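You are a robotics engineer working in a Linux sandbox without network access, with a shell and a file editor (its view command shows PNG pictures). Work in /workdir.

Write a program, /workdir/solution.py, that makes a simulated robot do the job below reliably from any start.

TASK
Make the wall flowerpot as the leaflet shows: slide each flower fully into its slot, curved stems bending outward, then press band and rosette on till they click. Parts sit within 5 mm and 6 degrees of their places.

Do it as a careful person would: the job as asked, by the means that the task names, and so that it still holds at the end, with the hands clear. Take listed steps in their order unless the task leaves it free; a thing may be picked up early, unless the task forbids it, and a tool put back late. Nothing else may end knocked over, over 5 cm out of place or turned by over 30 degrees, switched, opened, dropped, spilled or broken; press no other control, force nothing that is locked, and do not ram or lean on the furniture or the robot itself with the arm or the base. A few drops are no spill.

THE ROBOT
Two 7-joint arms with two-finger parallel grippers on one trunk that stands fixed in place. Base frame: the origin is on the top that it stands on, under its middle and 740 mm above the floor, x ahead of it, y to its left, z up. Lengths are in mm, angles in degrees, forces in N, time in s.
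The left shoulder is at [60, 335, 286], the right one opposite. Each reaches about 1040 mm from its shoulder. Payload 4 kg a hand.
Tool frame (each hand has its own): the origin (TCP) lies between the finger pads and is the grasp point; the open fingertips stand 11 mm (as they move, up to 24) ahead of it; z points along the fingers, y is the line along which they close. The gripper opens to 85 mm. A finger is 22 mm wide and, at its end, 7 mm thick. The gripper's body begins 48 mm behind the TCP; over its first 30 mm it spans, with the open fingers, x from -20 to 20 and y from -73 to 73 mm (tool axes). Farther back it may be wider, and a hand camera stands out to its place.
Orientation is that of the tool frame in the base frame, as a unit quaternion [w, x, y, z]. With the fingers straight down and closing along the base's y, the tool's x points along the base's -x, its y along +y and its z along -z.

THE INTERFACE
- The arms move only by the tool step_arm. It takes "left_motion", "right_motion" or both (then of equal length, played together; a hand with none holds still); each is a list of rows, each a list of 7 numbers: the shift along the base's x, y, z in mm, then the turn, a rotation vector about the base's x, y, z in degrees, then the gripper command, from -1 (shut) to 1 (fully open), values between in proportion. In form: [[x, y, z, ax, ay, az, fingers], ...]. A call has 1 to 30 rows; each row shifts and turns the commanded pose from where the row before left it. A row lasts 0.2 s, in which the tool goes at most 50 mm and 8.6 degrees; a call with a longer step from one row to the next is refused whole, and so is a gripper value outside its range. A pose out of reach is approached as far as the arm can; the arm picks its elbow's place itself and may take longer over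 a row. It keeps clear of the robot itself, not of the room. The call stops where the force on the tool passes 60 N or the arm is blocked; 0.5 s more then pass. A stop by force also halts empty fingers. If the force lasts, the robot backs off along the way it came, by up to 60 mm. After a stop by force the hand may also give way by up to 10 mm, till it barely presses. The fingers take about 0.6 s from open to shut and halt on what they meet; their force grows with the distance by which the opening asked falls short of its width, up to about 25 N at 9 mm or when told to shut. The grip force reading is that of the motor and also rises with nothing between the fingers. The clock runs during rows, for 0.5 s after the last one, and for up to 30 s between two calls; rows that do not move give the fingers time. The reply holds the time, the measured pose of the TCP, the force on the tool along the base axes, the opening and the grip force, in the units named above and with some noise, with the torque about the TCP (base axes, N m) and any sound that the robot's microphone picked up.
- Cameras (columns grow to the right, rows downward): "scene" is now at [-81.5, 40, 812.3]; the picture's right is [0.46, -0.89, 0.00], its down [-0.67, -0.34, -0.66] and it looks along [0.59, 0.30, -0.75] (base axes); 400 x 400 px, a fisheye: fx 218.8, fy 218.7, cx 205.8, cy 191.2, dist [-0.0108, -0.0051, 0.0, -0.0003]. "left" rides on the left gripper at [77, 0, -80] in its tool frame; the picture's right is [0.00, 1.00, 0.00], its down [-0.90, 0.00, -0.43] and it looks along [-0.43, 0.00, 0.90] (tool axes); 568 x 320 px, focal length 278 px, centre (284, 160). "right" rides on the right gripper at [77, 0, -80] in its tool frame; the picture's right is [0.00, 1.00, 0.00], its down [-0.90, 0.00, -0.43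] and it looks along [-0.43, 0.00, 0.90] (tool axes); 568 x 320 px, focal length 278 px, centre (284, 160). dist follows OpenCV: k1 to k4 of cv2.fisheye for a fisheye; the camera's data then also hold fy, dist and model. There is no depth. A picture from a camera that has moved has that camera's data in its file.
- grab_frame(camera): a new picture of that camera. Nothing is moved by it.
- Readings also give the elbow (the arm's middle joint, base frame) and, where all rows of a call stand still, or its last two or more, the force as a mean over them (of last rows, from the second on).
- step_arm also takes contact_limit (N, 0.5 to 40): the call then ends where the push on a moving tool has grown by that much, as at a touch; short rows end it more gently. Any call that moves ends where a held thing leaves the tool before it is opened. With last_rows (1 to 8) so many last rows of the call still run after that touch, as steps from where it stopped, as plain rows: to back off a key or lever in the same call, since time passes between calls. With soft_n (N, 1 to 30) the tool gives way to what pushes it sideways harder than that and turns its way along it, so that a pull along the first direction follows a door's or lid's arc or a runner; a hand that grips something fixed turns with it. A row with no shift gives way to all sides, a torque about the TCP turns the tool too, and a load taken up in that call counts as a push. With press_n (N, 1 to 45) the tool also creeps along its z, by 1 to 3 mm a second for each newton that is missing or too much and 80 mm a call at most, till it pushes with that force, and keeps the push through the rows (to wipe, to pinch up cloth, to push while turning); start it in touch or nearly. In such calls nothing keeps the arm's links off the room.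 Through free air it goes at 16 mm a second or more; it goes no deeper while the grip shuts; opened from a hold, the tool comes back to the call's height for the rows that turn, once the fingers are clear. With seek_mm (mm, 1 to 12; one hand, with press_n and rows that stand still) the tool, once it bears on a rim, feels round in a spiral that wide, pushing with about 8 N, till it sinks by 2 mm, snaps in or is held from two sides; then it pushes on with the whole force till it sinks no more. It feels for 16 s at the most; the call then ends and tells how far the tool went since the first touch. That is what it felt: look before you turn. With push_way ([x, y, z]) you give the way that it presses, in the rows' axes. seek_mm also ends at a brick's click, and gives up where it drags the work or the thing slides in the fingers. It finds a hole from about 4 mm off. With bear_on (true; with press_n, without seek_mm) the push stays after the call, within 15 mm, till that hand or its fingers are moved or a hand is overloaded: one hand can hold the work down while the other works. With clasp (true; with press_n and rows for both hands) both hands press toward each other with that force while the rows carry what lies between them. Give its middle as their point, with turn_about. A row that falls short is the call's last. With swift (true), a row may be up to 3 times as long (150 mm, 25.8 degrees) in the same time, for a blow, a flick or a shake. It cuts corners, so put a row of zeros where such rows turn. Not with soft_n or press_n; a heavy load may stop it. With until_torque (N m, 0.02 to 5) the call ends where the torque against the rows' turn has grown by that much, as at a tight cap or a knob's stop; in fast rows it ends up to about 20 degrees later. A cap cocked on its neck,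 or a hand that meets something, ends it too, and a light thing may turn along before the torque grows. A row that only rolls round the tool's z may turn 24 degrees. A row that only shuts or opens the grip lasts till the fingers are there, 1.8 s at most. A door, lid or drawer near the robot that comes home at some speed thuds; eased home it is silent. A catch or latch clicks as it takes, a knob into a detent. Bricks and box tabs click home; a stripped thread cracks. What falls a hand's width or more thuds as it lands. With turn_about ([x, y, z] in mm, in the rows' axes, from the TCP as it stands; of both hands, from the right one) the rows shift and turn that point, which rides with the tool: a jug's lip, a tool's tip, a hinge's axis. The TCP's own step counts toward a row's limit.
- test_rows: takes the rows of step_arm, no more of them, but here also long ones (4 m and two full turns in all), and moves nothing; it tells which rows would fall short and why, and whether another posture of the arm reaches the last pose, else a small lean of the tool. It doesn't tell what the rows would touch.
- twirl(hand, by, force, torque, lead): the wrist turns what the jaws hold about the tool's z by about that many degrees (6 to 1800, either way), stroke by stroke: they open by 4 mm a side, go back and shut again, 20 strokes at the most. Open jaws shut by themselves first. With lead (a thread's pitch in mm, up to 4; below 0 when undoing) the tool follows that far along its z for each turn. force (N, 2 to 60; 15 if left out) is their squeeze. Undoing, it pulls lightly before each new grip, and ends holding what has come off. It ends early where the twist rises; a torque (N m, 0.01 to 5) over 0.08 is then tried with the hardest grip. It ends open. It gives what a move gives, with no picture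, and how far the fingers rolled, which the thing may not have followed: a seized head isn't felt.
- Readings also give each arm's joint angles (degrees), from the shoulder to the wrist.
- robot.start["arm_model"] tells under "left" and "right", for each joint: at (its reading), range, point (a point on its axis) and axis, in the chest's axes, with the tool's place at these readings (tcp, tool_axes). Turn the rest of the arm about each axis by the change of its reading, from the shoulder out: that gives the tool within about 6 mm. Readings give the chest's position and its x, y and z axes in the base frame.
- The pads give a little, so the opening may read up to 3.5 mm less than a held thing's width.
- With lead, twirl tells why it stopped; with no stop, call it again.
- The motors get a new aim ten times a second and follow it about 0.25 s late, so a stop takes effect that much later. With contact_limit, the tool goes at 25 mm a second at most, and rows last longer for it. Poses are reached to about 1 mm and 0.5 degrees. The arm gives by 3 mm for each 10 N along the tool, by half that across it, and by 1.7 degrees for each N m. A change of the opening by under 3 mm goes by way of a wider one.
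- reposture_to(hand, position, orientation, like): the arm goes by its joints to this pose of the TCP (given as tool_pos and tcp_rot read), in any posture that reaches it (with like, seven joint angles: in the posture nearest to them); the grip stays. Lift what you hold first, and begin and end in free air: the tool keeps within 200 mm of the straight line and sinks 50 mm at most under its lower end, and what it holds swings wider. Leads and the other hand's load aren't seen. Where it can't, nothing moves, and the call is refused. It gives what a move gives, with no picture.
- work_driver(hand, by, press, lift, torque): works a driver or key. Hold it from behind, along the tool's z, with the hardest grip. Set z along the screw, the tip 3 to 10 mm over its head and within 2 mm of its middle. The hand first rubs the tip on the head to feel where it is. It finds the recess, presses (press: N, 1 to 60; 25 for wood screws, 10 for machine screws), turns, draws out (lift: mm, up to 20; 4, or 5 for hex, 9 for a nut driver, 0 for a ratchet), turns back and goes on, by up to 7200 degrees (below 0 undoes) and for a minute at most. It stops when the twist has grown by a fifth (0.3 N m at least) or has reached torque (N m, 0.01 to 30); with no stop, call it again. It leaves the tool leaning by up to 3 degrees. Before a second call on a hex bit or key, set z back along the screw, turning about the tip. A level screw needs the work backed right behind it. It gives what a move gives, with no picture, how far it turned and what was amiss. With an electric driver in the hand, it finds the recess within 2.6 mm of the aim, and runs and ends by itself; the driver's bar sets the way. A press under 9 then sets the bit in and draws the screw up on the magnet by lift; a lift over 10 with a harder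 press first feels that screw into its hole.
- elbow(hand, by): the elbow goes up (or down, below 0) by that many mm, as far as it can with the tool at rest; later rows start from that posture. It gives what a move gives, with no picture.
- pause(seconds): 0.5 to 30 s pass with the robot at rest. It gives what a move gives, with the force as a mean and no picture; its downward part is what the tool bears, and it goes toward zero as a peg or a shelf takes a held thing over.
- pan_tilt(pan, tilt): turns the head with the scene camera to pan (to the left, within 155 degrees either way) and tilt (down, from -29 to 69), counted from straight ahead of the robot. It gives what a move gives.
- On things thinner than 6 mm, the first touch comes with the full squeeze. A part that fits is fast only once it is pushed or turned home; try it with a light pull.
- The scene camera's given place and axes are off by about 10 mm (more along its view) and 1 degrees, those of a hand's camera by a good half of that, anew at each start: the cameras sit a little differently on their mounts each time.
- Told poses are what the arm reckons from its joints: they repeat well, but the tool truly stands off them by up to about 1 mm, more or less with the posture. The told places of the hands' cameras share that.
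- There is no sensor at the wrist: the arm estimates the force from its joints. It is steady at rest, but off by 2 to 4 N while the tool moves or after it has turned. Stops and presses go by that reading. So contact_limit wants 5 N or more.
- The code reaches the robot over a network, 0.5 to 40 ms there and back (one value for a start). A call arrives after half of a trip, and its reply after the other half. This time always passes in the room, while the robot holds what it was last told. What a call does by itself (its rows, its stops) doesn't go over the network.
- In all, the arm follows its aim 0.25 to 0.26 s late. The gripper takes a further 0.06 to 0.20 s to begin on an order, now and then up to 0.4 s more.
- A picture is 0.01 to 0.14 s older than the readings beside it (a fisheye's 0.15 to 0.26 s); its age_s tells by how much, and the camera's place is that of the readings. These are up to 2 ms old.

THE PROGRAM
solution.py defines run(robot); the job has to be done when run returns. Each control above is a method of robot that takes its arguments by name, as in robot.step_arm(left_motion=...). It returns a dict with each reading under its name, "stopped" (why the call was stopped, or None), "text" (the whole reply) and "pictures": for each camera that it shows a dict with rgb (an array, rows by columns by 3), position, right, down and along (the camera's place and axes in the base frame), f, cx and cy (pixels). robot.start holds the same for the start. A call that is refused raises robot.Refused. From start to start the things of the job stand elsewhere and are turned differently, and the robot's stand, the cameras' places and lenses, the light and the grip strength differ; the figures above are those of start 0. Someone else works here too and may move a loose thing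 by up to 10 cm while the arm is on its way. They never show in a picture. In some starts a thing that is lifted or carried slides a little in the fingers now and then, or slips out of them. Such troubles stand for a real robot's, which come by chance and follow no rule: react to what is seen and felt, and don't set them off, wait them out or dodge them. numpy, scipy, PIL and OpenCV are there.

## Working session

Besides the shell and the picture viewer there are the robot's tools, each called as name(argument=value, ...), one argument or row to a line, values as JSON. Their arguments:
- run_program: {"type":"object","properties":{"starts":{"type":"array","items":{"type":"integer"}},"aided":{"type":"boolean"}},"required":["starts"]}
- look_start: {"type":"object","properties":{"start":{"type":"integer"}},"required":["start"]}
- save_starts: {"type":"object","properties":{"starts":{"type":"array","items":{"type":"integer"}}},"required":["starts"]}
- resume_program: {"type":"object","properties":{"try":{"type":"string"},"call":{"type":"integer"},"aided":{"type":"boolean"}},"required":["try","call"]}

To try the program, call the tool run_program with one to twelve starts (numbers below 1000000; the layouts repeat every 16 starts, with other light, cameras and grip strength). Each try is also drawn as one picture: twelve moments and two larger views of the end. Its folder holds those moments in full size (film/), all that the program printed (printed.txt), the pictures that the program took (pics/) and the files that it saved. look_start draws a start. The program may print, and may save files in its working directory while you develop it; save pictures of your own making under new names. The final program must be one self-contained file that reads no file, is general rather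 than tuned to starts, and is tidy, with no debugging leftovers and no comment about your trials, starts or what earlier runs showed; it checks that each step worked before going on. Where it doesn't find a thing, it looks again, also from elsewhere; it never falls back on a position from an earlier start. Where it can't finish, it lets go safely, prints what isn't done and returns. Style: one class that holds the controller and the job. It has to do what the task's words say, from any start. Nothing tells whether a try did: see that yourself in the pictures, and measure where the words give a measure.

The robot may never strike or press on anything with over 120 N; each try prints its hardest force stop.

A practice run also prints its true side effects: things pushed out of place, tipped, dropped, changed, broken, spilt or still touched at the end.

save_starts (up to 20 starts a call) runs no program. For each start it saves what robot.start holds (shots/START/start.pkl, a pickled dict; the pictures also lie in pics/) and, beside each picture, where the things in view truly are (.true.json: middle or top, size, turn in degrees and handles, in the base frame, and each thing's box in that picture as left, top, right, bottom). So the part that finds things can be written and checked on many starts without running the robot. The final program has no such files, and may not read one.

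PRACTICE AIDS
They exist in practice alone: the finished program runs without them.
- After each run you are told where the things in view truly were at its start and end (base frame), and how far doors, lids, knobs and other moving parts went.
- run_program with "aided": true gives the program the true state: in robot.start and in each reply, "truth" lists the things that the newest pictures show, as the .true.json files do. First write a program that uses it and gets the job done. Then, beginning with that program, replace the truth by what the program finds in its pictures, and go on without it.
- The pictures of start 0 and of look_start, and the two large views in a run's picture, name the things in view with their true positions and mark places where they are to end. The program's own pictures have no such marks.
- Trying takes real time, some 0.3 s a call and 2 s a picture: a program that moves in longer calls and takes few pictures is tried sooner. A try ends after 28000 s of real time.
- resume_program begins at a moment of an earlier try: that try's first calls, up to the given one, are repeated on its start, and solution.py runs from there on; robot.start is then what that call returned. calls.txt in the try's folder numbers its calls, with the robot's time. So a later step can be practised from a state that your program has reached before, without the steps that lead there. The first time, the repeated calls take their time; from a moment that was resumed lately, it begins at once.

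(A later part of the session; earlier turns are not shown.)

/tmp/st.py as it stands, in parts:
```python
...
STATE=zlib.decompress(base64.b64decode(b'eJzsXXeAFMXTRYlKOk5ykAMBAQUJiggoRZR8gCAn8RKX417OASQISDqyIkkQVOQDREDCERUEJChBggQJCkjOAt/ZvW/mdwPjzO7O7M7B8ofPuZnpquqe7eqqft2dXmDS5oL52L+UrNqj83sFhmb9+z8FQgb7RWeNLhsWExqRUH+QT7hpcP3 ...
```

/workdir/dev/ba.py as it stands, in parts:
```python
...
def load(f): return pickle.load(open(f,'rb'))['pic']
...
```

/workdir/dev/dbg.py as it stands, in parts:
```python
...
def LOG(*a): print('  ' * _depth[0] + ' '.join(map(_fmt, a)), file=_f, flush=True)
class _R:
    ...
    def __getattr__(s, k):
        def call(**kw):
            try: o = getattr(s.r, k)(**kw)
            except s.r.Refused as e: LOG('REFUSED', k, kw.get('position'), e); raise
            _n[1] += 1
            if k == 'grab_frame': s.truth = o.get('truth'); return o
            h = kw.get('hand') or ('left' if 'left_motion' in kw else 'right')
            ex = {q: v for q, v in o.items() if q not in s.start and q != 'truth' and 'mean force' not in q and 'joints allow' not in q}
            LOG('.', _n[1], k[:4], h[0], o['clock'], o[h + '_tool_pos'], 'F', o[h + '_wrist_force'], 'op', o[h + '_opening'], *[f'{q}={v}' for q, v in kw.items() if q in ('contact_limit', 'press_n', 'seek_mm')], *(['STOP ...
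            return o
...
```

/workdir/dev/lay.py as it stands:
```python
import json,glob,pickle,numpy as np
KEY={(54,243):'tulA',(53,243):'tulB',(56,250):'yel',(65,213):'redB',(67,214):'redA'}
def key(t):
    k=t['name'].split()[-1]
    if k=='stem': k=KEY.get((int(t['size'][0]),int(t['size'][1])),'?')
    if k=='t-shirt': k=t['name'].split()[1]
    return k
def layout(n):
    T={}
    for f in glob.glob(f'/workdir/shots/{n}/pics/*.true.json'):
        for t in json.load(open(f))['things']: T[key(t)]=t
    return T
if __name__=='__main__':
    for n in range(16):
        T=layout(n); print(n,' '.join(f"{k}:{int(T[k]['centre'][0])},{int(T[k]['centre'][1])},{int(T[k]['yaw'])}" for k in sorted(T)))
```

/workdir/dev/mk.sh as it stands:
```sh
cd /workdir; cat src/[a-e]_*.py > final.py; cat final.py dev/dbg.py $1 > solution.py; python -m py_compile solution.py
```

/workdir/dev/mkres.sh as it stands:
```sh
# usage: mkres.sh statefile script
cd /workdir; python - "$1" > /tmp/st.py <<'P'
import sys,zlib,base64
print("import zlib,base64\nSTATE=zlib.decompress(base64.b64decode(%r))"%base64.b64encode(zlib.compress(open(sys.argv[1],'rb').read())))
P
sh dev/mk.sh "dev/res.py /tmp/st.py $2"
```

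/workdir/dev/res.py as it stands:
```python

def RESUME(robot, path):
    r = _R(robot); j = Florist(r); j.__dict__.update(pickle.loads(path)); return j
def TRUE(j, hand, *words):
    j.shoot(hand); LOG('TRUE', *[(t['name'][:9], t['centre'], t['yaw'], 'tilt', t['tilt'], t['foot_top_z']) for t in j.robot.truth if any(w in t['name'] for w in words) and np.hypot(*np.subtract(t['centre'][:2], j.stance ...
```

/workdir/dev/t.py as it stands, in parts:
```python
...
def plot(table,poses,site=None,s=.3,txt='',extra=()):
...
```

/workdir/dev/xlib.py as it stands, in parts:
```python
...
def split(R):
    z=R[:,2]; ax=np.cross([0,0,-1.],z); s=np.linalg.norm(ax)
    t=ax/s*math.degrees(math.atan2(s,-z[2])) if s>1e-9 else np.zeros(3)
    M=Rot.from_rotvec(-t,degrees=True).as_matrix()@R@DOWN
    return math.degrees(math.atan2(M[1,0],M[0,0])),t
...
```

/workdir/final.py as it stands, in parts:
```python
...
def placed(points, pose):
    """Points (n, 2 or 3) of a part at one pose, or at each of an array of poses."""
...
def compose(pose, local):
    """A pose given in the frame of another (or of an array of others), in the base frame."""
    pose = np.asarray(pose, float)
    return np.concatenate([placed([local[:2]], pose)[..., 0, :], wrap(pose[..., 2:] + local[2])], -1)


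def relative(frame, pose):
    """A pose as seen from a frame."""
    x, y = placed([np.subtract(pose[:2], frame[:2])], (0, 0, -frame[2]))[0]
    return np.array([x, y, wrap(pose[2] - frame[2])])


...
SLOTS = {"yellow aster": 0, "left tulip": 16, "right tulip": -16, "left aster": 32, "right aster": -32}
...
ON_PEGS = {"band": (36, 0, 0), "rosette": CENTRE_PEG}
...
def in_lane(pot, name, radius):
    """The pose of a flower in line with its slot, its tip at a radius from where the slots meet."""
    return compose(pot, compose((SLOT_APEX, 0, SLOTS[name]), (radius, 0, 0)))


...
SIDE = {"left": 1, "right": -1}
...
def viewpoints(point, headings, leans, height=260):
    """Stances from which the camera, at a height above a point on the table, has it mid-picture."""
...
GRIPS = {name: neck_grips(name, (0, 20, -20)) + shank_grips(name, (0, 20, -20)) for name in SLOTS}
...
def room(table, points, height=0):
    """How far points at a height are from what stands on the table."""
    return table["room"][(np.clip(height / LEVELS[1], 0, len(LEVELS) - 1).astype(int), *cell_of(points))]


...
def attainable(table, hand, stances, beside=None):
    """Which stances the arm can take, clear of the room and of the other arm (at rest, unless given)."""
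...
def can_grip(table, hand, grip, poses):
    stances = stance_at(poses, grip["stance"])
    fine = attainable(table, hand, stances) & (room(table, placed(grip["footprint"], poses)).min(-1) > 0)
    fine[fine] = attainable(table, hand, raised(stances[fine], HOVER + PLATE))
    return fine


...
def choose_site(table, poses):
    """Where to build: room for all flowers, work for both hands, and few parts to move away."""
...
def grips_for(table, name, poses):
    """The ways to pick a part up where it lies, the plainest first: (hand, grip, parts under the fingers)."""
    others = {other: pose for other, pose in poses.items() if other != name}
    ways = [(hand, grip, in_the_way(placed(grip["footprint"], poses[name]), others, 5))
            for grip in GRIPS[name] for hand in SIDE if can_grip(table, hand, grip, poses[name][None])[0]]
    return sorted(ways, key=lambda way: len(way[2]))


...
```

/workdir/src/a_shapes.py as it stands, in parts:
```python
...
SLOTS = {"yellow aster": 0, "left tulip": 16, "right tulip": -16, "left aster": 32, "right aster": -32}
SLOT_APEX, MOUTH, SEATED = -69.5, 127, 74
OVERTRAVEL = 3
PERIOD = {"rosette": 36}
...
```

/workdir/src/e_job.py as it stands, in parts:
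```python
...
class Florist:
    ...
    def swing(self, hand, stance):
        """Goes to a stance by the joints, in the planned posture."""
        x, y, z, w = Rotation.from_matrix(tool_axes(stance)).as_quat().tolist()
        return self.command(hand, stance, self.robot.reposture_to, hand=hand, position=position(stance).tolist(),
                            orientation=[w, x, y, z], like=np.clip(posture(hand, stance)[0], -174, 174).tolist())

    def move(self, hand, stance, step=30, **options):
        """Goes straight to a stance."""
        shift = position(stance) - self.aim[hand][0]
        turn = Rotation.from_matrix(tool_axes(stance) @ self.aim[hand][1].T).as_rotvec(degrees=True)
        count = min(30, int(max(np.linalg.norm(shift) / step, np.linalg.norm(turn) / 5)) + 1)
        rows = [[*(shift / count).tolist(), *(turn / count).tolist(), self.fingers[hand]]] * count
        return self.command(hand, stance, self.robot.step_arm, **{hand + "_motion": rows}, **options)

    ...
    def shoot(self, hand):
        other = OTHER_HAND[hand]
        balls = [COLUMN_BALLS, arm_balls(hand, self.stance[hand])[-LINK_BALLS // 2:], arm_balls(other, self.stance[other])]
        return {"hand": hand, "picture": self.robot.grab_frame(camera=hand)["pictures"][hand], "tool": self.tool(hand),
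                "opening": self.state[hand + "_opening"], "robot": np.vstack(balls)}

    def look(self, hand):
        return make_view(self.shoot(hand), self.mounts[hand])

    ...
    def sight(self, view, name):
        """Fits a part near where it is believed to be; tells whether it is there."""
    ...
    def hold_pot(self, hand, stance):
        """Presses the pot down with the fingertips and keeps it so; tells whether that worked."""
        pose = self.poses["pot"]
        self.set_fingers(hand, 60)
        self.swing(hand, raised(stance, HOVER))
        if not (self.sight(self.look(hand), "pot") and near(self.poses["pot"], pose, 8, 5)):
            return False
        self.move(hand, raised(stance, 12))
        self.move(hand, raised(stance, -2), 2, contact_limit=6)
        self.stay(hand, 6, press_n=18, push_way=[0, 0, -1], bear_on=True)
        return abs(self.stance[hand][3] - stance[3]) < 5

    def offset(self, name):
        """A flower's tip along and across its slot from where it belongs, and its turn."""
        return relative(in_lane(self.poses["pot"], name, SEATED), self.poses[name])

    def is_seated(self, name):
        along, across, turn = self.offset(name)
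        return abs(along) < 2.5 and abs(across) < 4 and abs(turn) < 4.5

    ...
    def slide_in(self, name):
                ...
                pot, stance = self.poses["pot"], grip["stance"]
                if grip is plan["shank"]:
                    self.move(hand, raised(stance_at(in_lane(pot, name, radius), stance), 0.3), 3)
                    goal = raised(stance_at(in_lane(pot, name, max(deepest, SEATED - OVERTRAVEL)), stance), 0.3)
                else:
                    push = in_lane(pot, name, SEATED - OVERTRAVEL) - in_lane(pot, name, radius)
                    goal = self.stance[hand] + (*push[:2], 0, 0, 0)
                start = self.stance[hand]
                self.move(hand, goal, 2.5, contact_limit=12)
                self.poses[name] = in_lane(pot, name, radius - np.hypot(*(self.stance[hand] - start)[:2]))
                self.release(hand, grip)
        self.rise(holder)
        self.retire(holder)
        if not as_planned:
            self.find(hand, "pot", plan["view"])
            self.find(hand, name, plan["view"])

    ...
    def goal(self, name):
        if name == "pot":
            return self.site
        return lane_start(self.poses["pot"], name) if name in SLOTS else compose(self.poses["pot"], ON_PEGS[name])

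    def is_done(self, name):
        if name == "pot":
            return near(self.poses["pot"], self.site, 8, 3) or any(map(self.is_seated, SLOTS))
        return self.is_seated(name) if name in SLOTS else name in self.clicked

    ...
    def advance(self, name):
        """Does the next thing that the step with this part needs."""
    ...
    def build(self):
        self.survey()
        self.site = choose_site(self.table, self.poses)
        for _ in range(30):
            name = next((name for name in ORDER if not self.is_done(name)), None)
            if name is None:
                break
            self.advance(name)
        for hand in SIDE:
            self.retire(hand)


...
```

```bash
cd /workdir && grep -v "^ *pic" runs/020_start0/log.txt | cut -c1-330 | sed 's/{.right_still pressing with.: 10}/P/'
```

```text
> watch_lane yellow aster {hand=left hold=[327.3 492.7 -106.8 50.4 35.0] merit=30.50}
  . 1 repo l 252.00 [277.7, 626.4, 218.1] F [-3.0, 1.3, 0.9] op 84.70
  fit pot {pose=[323.4 518.8 112.7] score=0.98 seen=1.00 spread=0.37} moved [0.3 0.1 -0.5] lift 0.00
  fit yellow aster {pose=[297.7 578.6 113.1] score=0.93 seen=0.75 spread=0.38} moved [0.2 -0.9 -0.1] lift 0.00
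< watch_lane True
OFFSET yellow aster [60.7 0.7 0.5] pot [323.4 518.8 112.7]
. 3 step r 253.20 [289.9, -690.4, 300.0] F [-2.0, -2.8, 0.7] op 60.00
. 4 repo r 259.60 [327.0, 492.9, 110.3] F [0.8, -1.5, 1.5] op 60.00
. 5 step r 260.50 [327.3, 492.0, 61.7] F [-0.6, 1.0, 3.0] op 60.00
. 6 step r 262.60 [327.5, 493.3, 50.7] F [1.2, -1.8, 2.0] op 60.30 contact_limit=6
. 7 step r 264.30 [328.1, 494.7, 50.2] F [1.0, -4.5, 10.0] op 61.20 press_n=10 P
drag [0.6 1.4 -0.5] clock: 264.3
left_tool_pos: [277.5, 626.4, 218.1]
left_tcp_rot: [-0.109, 0.545, 0.828, 0.071]
left_wrist_force: [-2.7, 0.0, 0.2]
left_mean force: [-2.61, 0.26, 0.17]
left_torque: [-0.11, -0.22, -0.28]
left_opening: 84.7
left_grip_force: 0.0
left_joint angles: [3.6, 14.6, 55.9, 116.0, 1.7, 48.8, -63.7]
left_elbow: [172.1, 330.9, 692.1]
right_tool_pos: [328.1, 494.7, 50.2]
right_tcp_rot: [-0.182, 0.764, 0.568, 0.245]
right_wrist_force: [1.0, -4.5, 10.0]
right_mean force: [0.37, -4.47, 7.31]
right_still pressing with: 10
right_torque: [0.43, 0.2, 0.19]
right_opening: 61.2
right_grip_force: 2.0
right_joint angles: [70.9, 70.9, -2.2, 42.0, 1.4, 31.5, 1.3]
right_elbow: [195.0, 44.0, 423.9]
right joints allow a turn about the tool's z of: [200.0, -200.0]
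chest position: [0.2, 0.1, 285.8]
chest axes: [[1.0, 0.0, 0.0001], [0.0, 1.0, 0.0002], [-0.0001, -0.0002, 1.0]]
head pan, tilt: [27.0, 48.7]
> watch_lane yellow aster {hand=left hold=[327.3 492.7 -106.8 50.4 35.0] merit=30.50}
  fit pot {pose=[324.3 520.7 113.0] score=0.90 seen=0.83 spread=0.39} moved [1.4 -1.5 0.3] lift 0.00
  fit yellow aster {pose=[297.9 578.7 113.2] score=0.94 seen=0.75 spread=0.40} moved [0.0 -0.2 0.1] lift 0.00
< watch_lane True
OFFSET yellow aster [59.3 1.6 0.2] pot [324.3 520.7 113.0]
> take left yellow aster {stance=[153.4 -0.0 180.0 29.1 -15.0]}
  . 9 repo l 268.90 [237.1, 719.5, 89.4] F [-0.6, -0.9, 2.0] op 84.70 P
  fit yellow aster {pose=[297.5 578.8 113.2] score=0.93 seen=0.89 spread=0.19} moved [0.2 0.3 -0.0] lift 0.00
  . 11 step l 270.20 [237.2, 719.4, 89.7] F [-2.0, -1.3, 1.5] op 24.10 P
  . 12 step l 271.20 [237.4, 720.0, 54.6] F [-3.1, -2.5, 3.1] op 24.10 P
  . 13 step l 272.70 [237.2, 719.6, 29.1] F [1.3, 1.3, -0.3] op 24.10 contact_limit=8 P
  . 14 step l 273.80 [237.2, 719.6, 29.4] F [0.8, 1.5, -0.4] op 12.50 P
< take True
. 15 step l 274.50 [238.8, 720.8, 29.7] F [-0.4, -0.8, -2.0] op 12.50 P
. 16 step l 278.10 [262.0, 668.2, 29.6] F [0.2, 3.2, -0.3] op 12.50 contact_limit=12 P
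. 17 step l 278.80 [263.1, 666.8, 29.8] F [-0.4, 3.1, -0.1] op 12.50 P
R 74 meas 74.51 F [3.0 -0.8] holder [328.0 494.8 50.2]
. 18 step l 279.50 [262.5, 665.4, 29.5] F [0.7, 3.1, 1.3] op 12.50 P
R 73 meas 73.45 F [2.6 -1.9] holder [328.0 494.8 50.2]
. 19 step l 280.20 [263.3, 664.4, 29.5] F [1.2, 2.3, 0.9] op 12.50 P
R 72 meas 72.22 F [1.6 -2.0] holder [328.0 494.8 50.2]
. 20 step l 280.90 [263.5, 663.6, 29.6] F [2.3, 1.3, 0.7] op 12.50 P
R 71 meas 71.40 F [0.3 -2.6] holder [328.0 494.8 50.2]
. 21 step l 281.60 [263.7, 663.5, 29.9] F [2.0, 2.9, 0.8] op 12.50 P
R 70 meas 71.23 F [1.9 -3.0] holder [328.0 494.8 50.2]
. 22 step l 282.40 [263.9, 663.6, 29.7] F [0.3, 5.5, 1.6] op 12.50 P
R 69 meas 71.25 F [4.9 -2.4] holder [328.0 494.8 50.2]
. 23 step l 283.10 [263.9, 663.6, 29.6] F [0.1, 5.8, 1.2] op 12.50 P
R 68 meas 71.25 F [5.3 -2.4] holder [328.0 494.8 50.2]
. 24 step l 283.80 [264.3, 663.4, 30.4] F [-0.7, 9.2, 0.0] op 12.50 P
R 67 meas 70.91 F [8.7 -3.0] holder [328.1 494.7 50.2]
. 25 step l 284.50 [264.5, 662.7, 30.5] F [-1.6, 8.2, 0.9] op 12.50 P
R 66 meas 70.19 F [8.2 -1.7] holder [328.6 494.3 50.3]
. 26 step l 285.20 [264.7, 662.2, 30.7] F [-2.0, 8.9, 0.2] op 12.50 P
R 65 meas 69.65 F [9.0 -1.6] holder [329.0 494.0 50.3]
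. 27 step l 285.90 [264.7, 661.9, 30.8] F [-2.3, 9.6, 0.1] op 12.50 P
R 64 meas 69.37 F [9.7 -1.6] holder [329.1 493.9 50.3]
. 28 step l 286.60 [265.4, 661.3, 31.0] F [-2.3, 9.1, 0.4] op 12.50 P
R 63 meas 68.54 F [9.3 -1.4] holder [329.4 493.5 49.9]
. 29 step l 287.40 [265.8, 661.0, 31.1] F [-3.0, 10.1, 0.3] op 12.50 P
R 62 meas 68.11 F [10.5 -1.2] holder [329.7 493.2 49.9]
. 30 step l 288.10 [266.2, 660.9, 30.4] F [-4.0, 9.8, 0.5] op 12.50 P
R 61 meas 67.86 F [10.6 -0.2] holder [330.1 493.1 50.0]
. 31 step l 288.80 [266.4, 660.0, 31.1] F [-2.8, 11.8, -0.2] op 12.50 P
R 60 meas 66.96 F [12.0 -2.0] holder [330.6 492.7 50.0]
. 32 step l 289.70 [268.0, 654.6, 29.5] F [-0.1, 4.7, 1.2] op 24.10 P
. 33 step l 290.80 [268.2, 654.3, 89.6] F [2.0, 0.8, -0.7] op 24.40 P
. 34 step l 291.90 [268.2, 654.3, 89.5] F [0.8, 0.7, 0.0] op 85.30 P
> watch_lane yellow aster {hand=left hold=[327.3 492.7 -106.8 50.4 35.0] merit=30.50}
  . 35 repo l 296.20 [277.6, 626.9, 217.9] F [1.0, 4.2, -1.8] op 85.30 P
  fit pot {pose=[327.1 519.4 113.1] score=0.90 seen=0.81 spread=0.38} moved [-2.2 -2.0 0.1] lift 0.00
  fit yellow aster {pose=[301.9 584.8 119.8] score=0.27 seen=0.75 spread=1.49} moved [3.8 -6.4 6.6] lift 0.00
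< watch_lane False
OFFSET yellow aster [61.7 3.9 0.1] pot [327.1 519.4 113.1]
TRUE ('slotted f', [327.0, 520.0, 19.0], 23.0, 'tilt', 0, [0.0, 38.0]) ('aster ste', [163.0, 484.0, 11.0], 16.0, 'tilt', 0, [0.0, 22.0]) ('aster ste', [276.0, 636.0, 11.0], 23.0, 'tilt', 0, [0.0, 22.0])
. 38 step r 297.20 [329.5, 494.9, 50.6] F [0.8, -1.2, 0.3] op 60.30 STOP row 2 (ri..e tool; the commanded pose is now the measured one {'stopped in row 2 (right hand)': 'the held thing left the tool; the commanded pose is now the measured one'}
clock: 297.2
left_tool_pos: [277.5, 627.1, 217.8]
left_tcp_rot: [-0.111, 0.548, 0.826, 0.071]
left_wrist_force: [2.2, 4.1, -1.6]
left_torque: [-0.52, 0.25, 0.21]
left_opening: 85.3
left_grip_force: 0.1
left_joint angles: [3.4, 14.7, 55.7, 115.9, 1.7, 48.9, -63.3]
left_elbow: [172.2, 331.0, 691.0]
right_tool_pos: [329.5, 494.9, 50.6]
right_tcp_rot: [-0.182, 0.765, 0.567, 0.246]
right_wrist_force: [0.8, -1.2, 0.3]
right_torque: [0.29, 0.19, 0.01]
right_opening: 60.3
right_grip_force: 0.1
right_joint angles: [70.8, 71.0, -2.1, 41.8, 1.5, 31.7, 1.2]
right_elbow: [196.0, 44.0, 423.1]
right joints allow a turn about the tool's z of: [200.0, -200.0]
chest position: [0.2, 0.1, 285.8]
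chest axes: [[1.0, 0.0, 0.0], [0.0, 1.0, 0.0], [0.0, 0.0, 1.0]]
head pan, tilt: [27.0, 48.7]
stopped in row 2 (right hand): the held thing left the tool; the commanded pose is now the measured one
> watch_lane yellow aster {hand=left hold=[327.3 492.7 -106.8 50.4 35.0] merit=30.50}
  fit pot {pose=[327.0 519.6 113.3] score=0.89 seen=0.82 spread=0.37} moved [0.1 0.0 0.2] lift 0.00
  fit yellow aster {pose=[301.5 583.5 119.4] score=0.27 seen=0.75 spread=1.46} moved [2.8 -5.5 6.2] lift 0.00
< watch_lane False
OFFSET yellow aster [61.5 3.6 -0.1] pot [327.0 519.6 113.3]
. 40 step r 298.10 [327.8, 494.4, 109.9] F [0.9, -0.7, -1.9] op 60.30
> watch_lane yellow aster {hand=left hold=[327.3 492.7 -106.8 50.4 35.0] merit=30.50}
  fit pot {pose=[326.8 519.5 113.4] score=0.97 seen=1.00 spread=0.33} moved [0.0 0.1 0.1] lift 0.00
  fit yellow aster {pose=[298.4 587.3 113.4] score=0.21 seen=0.72 spread=5.46} moved [7.5 -4.1 0.2] lift 0.00
< watch_lane False
OFFSET yellow aster [61.5 3.4 -0.2] pot [326.8 519.5 113.4]
```

```bash
cd /workdir && python - <<'E'
p='src/a_shapes.py'; s=open(p).read()
s=s.replace("-69.5, 127, 74","-69.5, 127, 71").replace("OVERTRAVEL = 3","OVERTRAVEL = 2")
open(p,'w').write(s)
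p='src/e_job.py'; s=open(p).read()
s=s.replace("press_n=18","press_n=10").replace("return abs(along) < 2.5 and","return -8 < along < 2 and").replace("self.move(hand, goal, 2.5, contact_limit=12)","self.move(hand, goal, 3, contact_limit=9)")
s=s.replace('''        self.site = choose_site(self.table, self.poses)
        for _ in range(30):''','''        self.site = choose_site(self.table, self.poses)
        self.work()

    def work(self):
        for _ in range(30):''')
open(p,'w').write(s)
p='dev/dbg.py'; s=open(p).read()
s=s.replace("and 'joints allow' not in q}","and 'joints allow' not in q and 'still press' not in q and 'stopped in' not in q}")
s=s.replace("o['stopped'][11:20] + '..' + o['stopped'][-50:]","o['stopped'].split('): ')[-1][:45]")
open(p,'w').write(s)
E
cat > dev/e14.py <<'E'
def run(robot):
  try:
    j=RESUME(robot,STATE); j.work()
  except Exception: LOG(traceback.format_exc())
E
sh dev/mkres.sh runs/019_start0/state99.pkl dev/e14.py
```

```text
(no output)
```

resume_program(
  try="019_start0",
  call=99,
  aided=true,
)

```text
start 0: the program ran to its end; ended at 828 s after 285 calls; force stops 0; side effects: none; picture: runs/021_start0/film.png
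truly, at the start (base frame, mm): slotted flowerpot middle [338.0, 402.0, 19.0], turned -101.0 degrees; tulip stem middle [255.0, 77.0, 11.0], turned 91.0 degrees; aster stem middle [219.0, 803.0, 11.0], turned 84.0 degrees; tulip stem middle [265.0, 688.0, 11.0], turned 93.0 degrees; aster stem middle [177.0, 194.0, 11.0], turned 78.0 degrees; scalloped rim band middle [190.0, -67.0, 6.0], turned 123.0 degrees; foam rosette middle [303.0, -6.0, 8.0], turned 7.0 degrees; folded white t-shirt middle [301.0, -325.0, 30.0], turned 91.0 degrees; folded blue t-shirt middle [306.0, -319.0, 10.0], turned 89.0 degrees
truly, at the end (base frame, mm): slotted flowerpot middle [236.0, 384.0, 19.0], turned 3.0 degrees; aster stem middle [105.0, 455.0, 11.0], turned 37.0 degrees; tulip stem middle [152.0, 505.0, 11.0], turned 20.0 degrees; aster stem middle [227.0, 510.0, 11.0], turned 3.0 degrees; tulip stem middle [250.0, 576.0, 11.0], turned 178.0 degrees; aster stem middle [360.0, 467.0, 11.0], turned -31.0 degrees; scalloped rim band middle [190.0, -67.0, 6.0], turned 123.0 degrees; foam rosette middle [303.0, -6.0, 8.0], turned 7.0 degrees
```

```bash
cd /workdir && cat > dev/lg.sh <<'E'
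# condensed log: lg.sh run [from] [to]
grep -v "^ *pic" /workdir/runs/$1/log.txt | grep -E "advance|@call|> carry|OFFSET|STOP|heard|False|REFUSED|Error|line [0-9]|press_n|put_aside|TRUE" | cut -c1-${2:-170}
E
sh dev/lg.sh 021_start0; tail -20 runs/021_start0/log.txt | cut -c1-200
```

```text
> advance yellow aster
  @call 0
    OFFSET yellow aster [62.9 0.6 0.3] pot [323.5 520.0 112.9]
      . 8 step r 264.40 [328.1, 494.6, 50.4] F [-0.9, -3.9, 9.2] op 61.20 press_n=10
    OFFSET yellow aster [62.4 2.0 -0.0] pot [324.7 520.9 113.2]
    OFFSET yellow aster [0.3 -0.2 -0.3] pot [324.9 520.9 113.2]
> advance left tulip
  @call 24
  > carry left tulip {hand=left grip={stance=[136.0 2.6 4.6 27.1 0.0]} goal=[263.3 566.1 129.2] crowding=[]}
> advance left tulip
  @call 45
    OFFSET left tulip [70.9 -0.2 0.1] pot [324.6 519.6 112.7]
      . 52 step r 357.60 [329.2, 496.9, 50.3] F [0.3, -2.3, 10.1] op 60.90 press_n=10
    OFFSET left tulip [69.9 1.1 0.0] pot [325.2 521.4 112.9]
    OFFSET left tulip [5.0 -1.0 1.1] pot [325.2 521.3 113.0]
    OFFSET left tulip [0.5 -2.4 2.0] pot [325.3 521.5 113.1]
> advance right tulip
  @call 80
  > carry right tulip {hand=left grip={stance=[136.0 -2.6 -4.6 27.1 0.0]} goal=[335.1 597.4 97.1] crowding=[]}
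> advance right tulip
  @call 99
    OFFSET right tulip [69.0 -0.9 0.9] pot [324.4 521.9 112.7]
      . 106 step r 467.50 [329.8, 497.7, 50.3] F [-0.6, -2.8, 8.9] op 60.90 press_n=10
    OFFSET right tulip [67.5 0.6 0.9] pot [325.9 523.7 112.8]
    OFFSET right tulip [5.5 1.1 -0.2] pot [325.5 524.3 112.7]
    OFFSET right tulip [-0.1 1.2 -0.6] pot [325.6 524.6 112.6]
    . 133 step r 504.60 [328.8, 495.3, 54.5] F [-0.2, -0.4, -1.8] op 60.30 STOP the held thing left the tool; the commanded p
> advance left aster
  @call 135
  > carry left aster {hand=left grip={stance=[80.2 0.0 0.0 29.4 20.0]} goal=[221.5 553.4 144.6] crowding=[]}
    . 147 step l 536.80 [156.1, 599.8, 31.1] F [0.9, 1.8, 2.7] op 11.90 contact_limit=8 STOP the force on the tool changed by as much as w
> advance left aster
  @call 152
    OFFSET left aster [91.6 -1.6 -0.7] pot [325.2 522.3 112.8]
      . 159 step r 565.60 [329.9, 500.8, 50.4] F [-1.3, -1.9, 9.8] op 60.90 press_n=10
    OFFSET left aster [91.1 0.4 -0.8] pot [325.7 524.0 112.9]
    OFFSET left aster [28.6 -0.6 0.7] pot [326.1 525.2 113.0]
    OFFSET left aster [0.6 -1.6 1.6] pot [326.9 524.7 112.9]
    . 186 step r 618.90 [330.0, 499.5, 52.8] F [-0.9, 0.7, -0.2] op 60.00 STOP the held thing left the tool; the commanded p
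> advance right aster
  @call 188
  > carry right aster {hand=left grip={stance=[139.5 -6.4 157.0 28.9 20.0]} goal=[379.4 619.1 80.9] crowding=[]}
> advance right aster
  @call 210
    OFFSET right aster [91.0 -1.5 0.1] pot [327.3 524.0 113.2]
      . 217 step r 689.40 [331.6, 501.4, 50.2] F [-0.6, -3.8, 10.0] op 61.20 press_n=10
    OFFSET right aster [89.2 -0.5 0.5] pot [327.9 526.0 112.9]
    OFFSET right aster [28.3 1.4 0.2] pot [328.8 526.5 112.7]
    OFFSET right aster [0.8 2.3 -1.9] pot [328.5 525.1 112.7]
    . 244 step r 724.50 [330.5, 498.5, 54.9] F [1.0, 0.4, -1.3] op 60.00 STOP the held thing left the tool; the commanded p
> advance yellow aster
  @call 246
  > put_aside right tulip
    > carry right tulip {hand=left grip={stance=[68.8 0.0 0.0 29.4 -20.0]} goal=[300.0 380.0 156.0] crowding=[]}
        . 262 repo l 770.20 [178.6, 552.8, 315.3] F [1.9, -1.2, -0.2] op 85.30 {'heard': 'thud'}
        REFUSED reposture_to [370.0, 880.0, 420.0] it found no way there; nothing moved
  File "solution.py", line 1248, in run
  File "solution.py", line 1181, in work
    self.advance(name)
  File "solution.py", line 1217, in w
  File "solution.py", line 1162, in advance
    return self.put_aside(blocking[0])
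  File "solution.py", line 1217, in w
  File "solution.py", line 1154, in put_aside
  File "solution.py", line 1217, in w
  File "solution.py", line 1010, in carry
  File "solution.py", line 1024, in go_along
  File "solution.py", line 1217, in w
  File "solution.py", line 925, in find
  File "solution.py", line 926, in <genexpr>
  File "solution.py", line 935, in scan
  File "solution.py", line 832, in swing
  File "solution.py", line 819, in command
  File "solution.py", line 1203, in call
    self.swing(hand, np.array([370, y, 180, 420, 5]))
    ~~~~~~~~~~^^^^^^^^^^^^^^^^^^^^^^^^^^^^^^^^^^^^^^^
  File "solution.py", line 832, in swing
    return self.command(hand, stance, self.robot.reposture_to, hand=hand, position=position(stance).tolist(),
           ~~~~~~~~~~~~^^^^^^^^^^^^^^^^^^^^^^^^^^^^^^^^^^^^^^^^^^^^^^^^^^^^^^^^^^^^^^^^^^^^^^^^^^^^^^^^^^^^^^
                        orientation=[w, x, y, z], like=np.clip(posture(hand, stance)[0], -174, 174).tolist())
                        ^^^^^^^^^^^^^^^^^^^^^^^^^^^^^^^^^^^^^^^^^^^^^^^^^^^^^^^^^^^^^^^^^^^^^^^^^^^^^^^^^^^^^
  File "solution.py", line 819, in command
    self.state = control(**arguments)
                 ~~~~~~~^^^^^^^^^^^^^
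  File "solution.py", line 1203, in call
    try: o = getattr(s.r, k)(**kw)
             ~~~~~~~~~~~~~~~^^^^^^
           ~~~~~~~~~~~~^^
Refused: it found no way there; nothing moved
```

View /workdir/runs/021_start0/film.png

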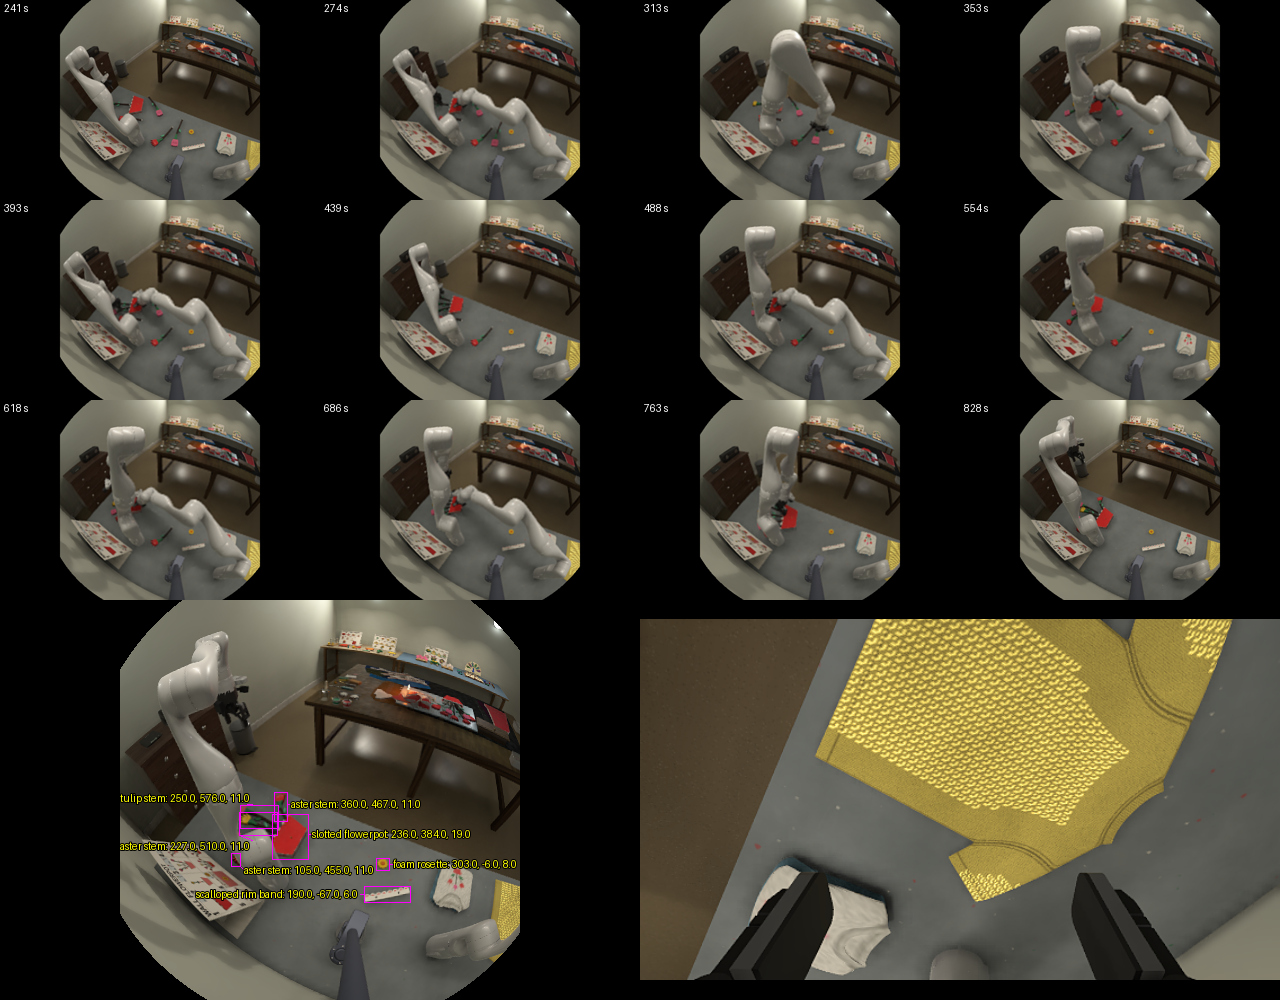

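```bash
cd /workdir && tail -n 40 dev/e7.py dev/e8.py dev/e9.py | cut -c1-220; sed -n '343,348p' runs/021_start0/calls.txt; ls runs/021_start0/state*
```

```text
==> dev/e7.py <==
TIP={'yel':(0,-125),'redB':(26.5,-106.5),'redA':(-27.5,-107),'tulA':(21,-121.5),'tulB':(-20.5,-121.5)}
SLOT={'yel':(0,0),'tulA':(-36.4,16),'tulB':(36.4,-16),'redB':(-79.3,32),'redA':(79.3,-32)}
def pt(t,u,v,z): return np.array([*t['centre'][:2],0])+Rz(t['yaw'])@[u,v,z]
def rel(T,k):
    P=T['flowerpot']; t=T[k]
    q=Rz(-P['yaw'])@((pt(t,*TIP[k],0) if k in TIP else pt(t,0,0,0))-pt(P,0,0,0))
    print('   REL',k,q.round(1),wrap(t['yaw']-P['yaw']),t['foot_top_z'],t['tilt'],'pot',P['centre'],P['yaw'],P['tilt'])
def push(x,h,k,d,deps,last,g=-1):
    for dep in deps:
        n=max(1,int((dep-last)/4)); x.last=x.r.step_arm(**{h+'_motion':[[*map(float,-d*(dep-last)/n),0,0,0,g]]*n},contact_limit=25); last=dep
        print('DEP',dep,end=' '); x.show(h); x.truth(h); rel(x.T,k)
        if x.last['stopped']: break
def run(robot):
    x=X(robot); T=x.T; h='right'; k='tulA'; G=75; x.g['right']=-1
    x.truth(h); rel(T,k); P=T['flowerpot']
    u,a=SLOT[k]
    d=Rz(P['yaw']+a)@[0,1,0]; R=ori(P['yaw']+a+90); m=pt(P,u,57.5,28.7+1.2)
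    x.go(h,m+d*(G+8)+[0,0,50],R)
    x.go(h,m+d*(G+8),R)
    push(x,h,k,d,(15,30,45,54,58,62),-8)
    x.grip(h,gap(20)); x.go(h,x.pose(h)[0]+[0,0,70]); x.truth(h); rel(T,k)
    x.rp(h,[300,-400,250],ori(180))
    h='left'; k='redB'
    x.rp(h,[400,332,160],ori(180)); x.truth(h); t=T[k]; ya=t['yaw']
    x.rp(h,pt(t,TIP[k][0],TIP[k][1]+G,90),ori(ya+90)); x.grip(h,gap(30)); x.truth(h); t=T[k]; ya=t['yaw']
    g=pt(t,TIP[k][0],TIP[k][1]+G,28)
    x.go(h,g,ori(ya+90)); x.grip(h,-1); z0=x.pose(h)[0][2]
    x.go(h,g+[0,0,55],ori(ya+90))
    u,a=SLOT[k]; P=T['flowerpot']; d=Rz(P['yaw']+a)@[0,1,0]; R=ori(P['yaw']+a+90)
    x.rp(h,pt(P,u,57.5,83)+d*(G-50),R); x.truth(h); rel(T,k)
    P=T['flowerpot']; d=Rz(P['yaw']+a)@[0,1,0]; R=ori(P['yaw']+a+90); m=pt(P,u,57.5,z0+1.2)
    x.go(h,m+d*(G+10)+[0,0,50],R)
    x.go(h,m+d*(G+10),R)
    push(x,h,k,d,(15,30,45,52),-10)
    x.grip(h,gap(30)); x.go(h,x.pose(h)[0]+[0,0,60]); x.truth(h); rel(T,k)
    t=T[k]; g=pt(t,TIP[k][0]-14,TIP[k][1]+140,90)
    x.go(h,g,R); x.truth(h)

==> dev/e8.py <==
def run(robot):
    x=X(robot); T=x.T; x.g['right']=-1
    x.truth('right')
    h='left'; x.rp(h,[400,332,160],ori(180)); x.truth(h)
    pick(x,h,'redB'); x.rp(h,[355,760,83],ori(180)); x.go(h,[355,760,28.5]); x.grip(h,gap(30)); x.go(h,[355,760,100])
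    hold(x,h)
    h='right'
    insert(x,h,'tulA',(115,95,82,76,72,68,64),29.0)
    x.grip(h,gap(22)); x.go(h,x.pose(h)[0]+[0,0,70]); x.truth(h); rel(T,'tulA')
    x.rp(h,[280,0,160],ori(180)); x.truth(h)
    k='redA'; z=pick(x,h,k); P=T['flowerpot']; R=ori(P['yaw']+SLOT[k]+90)
    x.rp(h,slotpt(P,k,200,83),R); x.truth(h)
    insert(x,h,k,(135,115,98),z+.3)
    x.grip(h,gap(22)); x.go(h,x.pose(h)[0]+[0,0,50]); x.truth(h); rel(T,k)
    R2=ori(P['yaw']+SLOT[k]+90-23)
    x.go(h,slotpt(P,k,98+137,80,-7),R2,g=gap(26)); x.truth(h); x.go(h,slotpt(P,k,98+137,29,-7),R2,contact_limit=10); x.grip(h,-1); x.truth(h); rel(T,k)
    for r in (84,78,74,70,66,62):
        x.go(h,slotpt(P,k,r+137,29,-7),R2,step=4,contact_limit=12); x.show('left'); x.truth(h); rel(x.T,k)
        if x.last['stopped']: break
    x.grip(h,gap(24)); x.go(h,x.pose(h)[0]+[0,0,70]); x.truth(h); rel(T,k); rel(T,'tulA')
    x.rp(h,[390,-190,120],ori(90)); x.truth(h)
    h='left'; x.go(h,x.pose(h)[0]+[0,0,60]); x.truth(h); rel(T,k); rel(T,'tulA')

==> dev/e9.py <==
def run(robot):
    x=X(robot); R=ori(180,5)
    x.rp('left',[370,780,420],R); x.snap('left','v0')
    x.rp('right',[370,160,420],R); x.snap('right','v1')
    x.rp('right',[370,-200,420],R); x.snap('right','v2')
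    x.rp('left',[370,500,420],R); x.snap('left','v3')
    x.rp('right',[370,-480,420],R); x.snap('right','v4')
    x.rp('left',[370,150,420],R); x.snap('left','v5')
343 724.5 s step_arm
344 725.6 s step_arm
345 732.5 s reposture_to
346 741.4 s reposture_to
347 741.4 s grab_frame
348 745.6 s reposture_to
runs/021_start0/state0.pkl
runs/021_start0/state135.pkl
runs/021_start0/state152.pkl
runs/021_start0/state188.pkl
runs/021_start0/state210.pkl
runs/021_start0/state24.pkl
runs/021_start0/state246.pkl
runs/021_start0/state45.pkl
runs/021_start0/state80.pkl
runs/021_start0/state99.pkl
```

```bash
cd /workdir && cat > dev/e15.py <<'E'
def REL(j,hand):
    j.shoot(hand); T=j.robot.truth
    P=[t for t in T if 'flowerpot' in t['name']][0]; pot=(*P['centre'][:2],P['yaw']+90)
    for t in T:
        if any(w in t['name'] for w in ('stem','band','rosette')) and np.hypot(*np.subtract(t['centre'][:2],pot[:2]))<200:
            LOG('TRUE',t['name'][:8],relative(pot,(*t['centre'][:2],t['yaw']+90)),t['foot_top_z'],t['tilt'],'pot',np.array(pot))
def run(robot):
  try:
    j=RESUME(robot,STATE)
    for r in (110,150):
        vs=viewpoints(in_lane(j.poses['pot'],'yellow aster',r+40),j.poses['pot'][2]+np.array([0,180,90,-90]),(15,),330)
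        for v in vs[attainable(j.table,'left',vs)][:2]:
            j.swing('left',v); view=j.look('left'); j.sight(view,'pot')
            for n in SLOTS: j.sight(view,n); LOG('OFFSET',n,j.offset(n))
    REL(j,'left')
    for name in ON_PEGS:
        for k in range(3):
            if not j.is_done(name): j.advance(name)
        REL(j,[h for h in SIDE if j.stance[h][3]<290][0])
  except Exception: LOG(traceback.format_exc())
E
sh dev/mkres.sh runs/021_start0/state246.pkl dev/e15.py
```

```text
(no output)
```

resume_program(
  try="021_start0",
  call=345,
  aided=true,
)

```text
start 0: the program ran to its end; ended at 817 s after 35 calls; force stops 0; side effects: none; picture: runs/022_start0/film.png
truly, at the start (base frame, mm): slotted flowerpot middle [338.0, 402.0, 19.0], turned -101.0 degrees; tulip stem middle [255.0, 77.0, 11.0], turned 91.0 degrees; aster stem middle [219.0, 803.0, 11.0], turned 84.0 degrees; tulip stem middle [265.0, 688.0, 11.0], turned 93.0 degrees; aster stem middle [177.0, 194.0, 11.0], turned 78.0 degrees; scalloped rim band middle [190.0, -67.0, 6.0], turned 123.0 degrees; foam rosette middle [303.0, -6.0, 8.0], turned 7.0 degrees; folded white t-shirt middle [301.0, -325.0, 30.0], turned 91.0 degrees; folded blue t-shirt middle [306.0, -319.0, 10.0], turned 89.0 degrees
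truly, at the end (base frame, mm): slotted flowerpot middle [331.0, 528.0, 19.0], turned 22.0 degrees; aster stem middle [196.0, 544.0, 11.0], turned 56.0 degrees; tulip stem middle [219.0, 601.0, 11.0], turned 41.0 degrees; aster stem middle [278.0, 644.0, 11.0], turned 25.0 degrees; tulip stem middle [351.0, 659.0, 11.0], turned 9.0 degrees; aster stem middle [415.0, 635.0, 11.0], turned -10.0 degrees; scalloped rim band middle [319.0, 558.0, 35.0], turned 22.0 degrees; foam rosette middle [303.0, -6.0, 8.0], turned 7.0 degrees; leaflet middle [-115.0, 538.0, 133.0], turned 87.0 degrees
```

```bash
cd /workdir && cut -c1-190 runs/022_start0/log.txt | grep -v "^ *pic" | tail -n 100
```

```text
fit yellow aster {pose=[329.8 529.3 114.7] score=0.93 seen=0.89 spread=0.66} moved [-0.2 -0.8 0.1] lift 0.00
OFFSET yellow aster [0.7 -1.6 2.4]
fit left tulip {pose=[312.6 519.9 130.7] score=0.93 seen=0.86 spread=0.65} moved [-0.1 0.0 -0.2] lift 0.00
OFFSET left tulip [0.8 -2.0 2.4]
fit right tulip {pose=[348.8 534.0 97.9] score=0.96 seen=0.91 spread=0.61} moved [0.0 -0.5 -0.0] lift 0.00
OFFSET right tulip [0.9 -1.1 1.6]
fit left aster {pose=[298.2 504.8 145.5] score=0.86 seen=0.79 spread=0.89} moved [-0.0 -1.3 0.5] lift 0.00
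OFFSET left aster [0.3 -0.9 1.2]
fit right aster {pose=[367.6 534.2 78.9] score=0.87 seen=0.80 spread=1.00} moved [0.1 0.5 -0.6] lift 0.00
OFFSET right aster [1.8 0.3 -1.4]
. 5 repo l 760.60 [286.1, 631.5, 247.5] F [1.3, 2.2, -1.1] op 84.70
fit pot {pose=[329.2 526.6 113.2] score=0.96 seen=0.88 spread=0.41} moved [-0.1 0.0 0.9] lift 0.00
fit yellow aster {pose=[329.0 529.3 114.7] score=0.94 seen=0.91 spread=0.66} moved [0.3 0.7 -0.0] lift 0.00
OFFSET yellow aster [1.0 -0.9 1.5]
fit left tulip {pose=[312.7 520.0 130.9] score=0.95 seen=0.86 spread=0.66} moved [-0.0 -0.1 0.2] lift 0.00
OFFSET left tulip [1.1 -2.2 1.7]
fit right tulip {pose=[348.3 533.8 97.9] score=0.96 seen=0.89 spread=0.59} moved [-0.1 0.4 0.0] lift 0.00
OFFSET right tulip [0.5 -0.7 0.8]
fit left aster {pose=[298.0 504.7 145.6] score=0.94 seen=0.81 spread=0.86} moved [0.1 0.2 0.1] lift 0.00
OFFSET left aster [1.0 -1.0 0.5]
fit right aster {pose=[366.7 534.1 78.9] score=0.92 seen=0.80 spread=0.94} moved [-0.2 0.8 -0.0] lift 0.00
OFFSET right aster [1.1 0.9 -2.2]
. 7 repo l 770.50 [280.3, 645.4, 248.2] F [-1.8, 0.3, -0.1] op 84.70
fit pot {pose=[329.5 527.6 112.1] score=0.99 seen=1.00 spread=0.41} moved [0.8 -0.7 -1.1] lift 0.00
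fit yellow aster {pose=[330.1 529.4 114.8] score=0.93 seen=0.89 spread=0.62} moved [-0.4 -1.1 0.1] lift 0.00
OFFSET yellow aster [-0.1 -1.3 2.7]
fit left tulip {pose=[312.6 520.1 130.6] score=0.93 seen=0.85 spread=0.68} moved [0.2 -0.0 -0.3] lift 0.00
OFFSET left tulip [0.3 -1.3 2.5]
fit right tulip {pose=[349.2 534.3 98.0] score=0.95 seen=0.90 spread=0.60} moved [0.4 -0.9 0.1] lift 0.00
OFFSET right tulip [0.4 -1.1 1.9]
fit left aster {pose=[298.1 504.5 145.4] score=0.84 seen=0.77 spread=0.98} moved [-0.2 0.1 -0.2] lift 0.00
OFFSET left aster [-0.2 0.3 1.3]
fit right aster {pose=[368.8 534.2 79.4] score=0.82 seen=0.78 spread=1.02} moved [0.5 -2.0 0.5] lift 0.00
OFFSET right aster [1.2 -0.7 -0.7]
TRUE aster st [67.1 117.1 33.0] [0.0, 22.0] 0 pot [329.0 527.0 113.0]
TRUE tulip st [111.0 74.6 18.0] [0.0, 22.0] 0 pot [329.0 527.0 113.0]
TRUE aster st [127.5 3.5 2.0] [0.0, 22.0] 0 pot [329.0 527.0 113.0]
TRUE tulip st [112.4 -70.5 -15.0] [0.0, 22.0] 0 pot [329.0 527.0 113.0]
TRUE aster st [65.8 -121.4 -34.0] [0.0, 22.0] 0 pot [329.0 527.0 113.0]
> advance band
  @call 9
  > carry band {hand=left grip={stance=[-3.7 0.0 90.0 26.3 0.0]} goal=[315.9 560.9 112.1] crowding=[]}
    > find left band [189.8 -68.1 -57.0 91.3 0.0]
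      . 10 repo l 782.00 [196.2, -71.0, 177.7] F [-5.1, -0.4, 4.3] op 84.70
      fit band {pose=[187.5 -69.4 -147.0] score=1.00 seen=1.00 spread=0.22} moved [-1.0 -0.2 0.0] lift 0.00
    > take left band {stance=[-3.7 0.0 90.0 26.3 0.0]}
      . 12 repo l 784.40 [190.6, -67.2, 86.4] F [-7.1, -0.8, 3.9] op 84.70
      fit band {pose=[187.4 -69.9 -147.0] score=1.00 seen=1.00 spread=0.14} moved [0.3 0.3 -0.0] lift 0.00
      . 14 step l 785.60 [190.7, -67.1, 86.5] F [-7.7, -2.0, 3.1] op 43.50
      . 15 step l 786.50 [190.2, -67.8, 52.6] F [-9.1, -1.4, 5.1] op 43.50
      . 16 step l 788.10 [190.2, -67.8, 25.9] F [1.0, -0.1, -0.4] op 43.50 contact_limit=8
      . 17 step l 789.20 [190.0, -67.6, 26.7] F [2.3, 0.2, -0.7] op 26.10
    < take True
    . 18 step l 790.90 [190.5, -68.5, 91.1] F [1.2, 0.1, -3.3] op 26.10
    . 19 repo l 793.00 [220.1, 36.5, 91.3] F [3.5, -1.7, -2.1] op 26.10
    . 20 repo l 795.10 [250.4, 141.1, 91.0] F [5.1, -0.4, -2.6] op 26.10
    . 21 repo l 796.80 [280.4, 245.9, 91.2] F [7.0, 0.2, -5.0] op 26.10
    . 22 repo l 798.70 [309.7, 350.1, 91.2] F [10.9, 0.0, -5.8] op 26.10
    . 23 repo l 800.30 [313.8, 454.2, 91.3] F [9.6, -0.1, -5.4] op 26.10
    . 24 repo l 802.30 [316.9, 557.9, 90.8] F [11.3, 0.8, -6.1] op 26.10
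  < carry True
  > press_on band {hand=left grip={stance=[-3.7 0.0 90.0 26.3 0.0]} goal=[315.9 560.9 112.1] crowding=[]}
    . 25 step l 803.20 [317.3, 557.4, 115.2] F [10.1, 0.5, -6.4] op 26.10
    fit band {pose=[315.3 559.0 112.2] score=0.77 seen=0.89 spread=0.12} moved [-1.6 1.4 0.1] lift 88.92
    fit pot {pose=[329.9 526.3 112.1] score=0.79 seen=0.47 spread=0.31} moved [-1.4 0.1 -0.0] lift 0.00
    . 27 step l 804.20 [318.2, 558.3, 68.2] F [10.7, 1.9, -5.6] op 26.10
    . 28 step l 807.50 [318.8, 558.5, 55.9] F [-0.2, -0.8, 2.0] op 26.10 contact_limit=8 {'heard': 'snap'}
    . 29 step l 810.00 [319.5, 558.9, 55.4] F [-3.3, -3.3, 24.2] op 26.10 press_n=25
    . 30 step l 811.70 [319.5, 558.8, 54.5] F [-0.7, -1.1, 0.3] op 44.10
    . 31 step l 812.80 [318.4, 558.2, 105.7] F [-2.2, -0.3, -1.7] op 44.10
    . 32 step l 813.90 [318.2, 558.1, 105.5] F [-1.3, -1.3, -1.1] op 85.30
    > find left band [318.4 558.1 -158.0 55.3 0.0]
      . 33 repo l 816.50 [313.3, 551.6, 178.3] F [0.6, 2.5, -2.9] op 85.30
      fit band {pose=[317.8 561.0 112.0] score=0.97 seen=1.00 spread=0.19} moved [0.8 -1.8 -0.1] lift 29.00
TRUE aster st [65.4 119.2 34.0] [0.0, 22.0] 0 pot [331.0 528.0 112.0]
TRUE tulip st [109.6 76.5 19.0] [0.0, 22.0] 0 pot [331.0 528.0 112.0]
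TRUE aster st [127.4 5.7 3.0] [0.0, 22.0] 0 pot [331.0 528.0 112.0]
TRUE tulip st [114.0 -67.6 -13.0] [0.0, 22.0] 0 pot [331.0 528.0 112.0]
TRUE aster st [67.7 -118.0 -32.0] [0.0, 22.0] 0 pot [331.0 528.0 112.0]
TRUE scallope [32.3 -0.1 0.0] [29.0, 41.0] 0 pot [331.0 528.0 112.0]
> advance rosette
  @call 35
  > put_aside rosette
Traceback (most recent call last):
  File "solution.py", line 1263, in run
    if not j.is_done(name): j.advance(name)
                            ~~~~~~~~~^^^^^^
  File "solution.py", line 1217, in w
    try: r = g(self, *a, **k)
             ~^^^^^^^^^^^^^^^
  File "solution.py", line 1167, in advance
    return self.put_aside(name)
           ~~~~~~~~~~~~~~^^^^^^
  File "solution.py", line 1217, in w
    try: r = g(self, *a, **k)
             ~^^^^^^^^^^^^^^^
  File "solution.py", line 1153, in put_aside
    raise RuntimeError(f"there is no way to move the {name}")
RuntimeError: there is no way to move the rosette
```

```bash
cd /workdir && cat > /tmp/t11.py <<'E'
exec(open('/workdir/dev/t.py').read())
S=pickle.load(open('runs/022_start0/state35.pkl','rb')); tb=S['table']; P=S['poses']; name='rosette'
print(P['rosette'],P['pot'],tb['edge'],tb['end'])
ways=grips_for(tb,name,P); goal=compose(P['pot'],ON_PEGS[name])
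print(len(ways),[(h,g['stance'][2],g['stance'][4],c) for h,g,c in ways][:12])
print([(h,g['stance'][2]) for h,g,c in ways if can_grip(tb,h,g,goal[None])[0]])
print(room(tb,placed(GRIPS[name][0]['footprint'],P[name])))
cv2.imwrite('/tmp/m.png',plot(tb,P,s=.7)[:,:,::-1])
E
python /tmp/t11.py
```

```text
[-95.71 488.03   6.07] [329.92 526.27 112.09] 450.0 852.7142409806229
0 []
[]
[-5. -5. -5. -5. -5. -5. -5. -5. -5. -5. -5. -5. -5. -5. -5. -5. -5. -5.]
```

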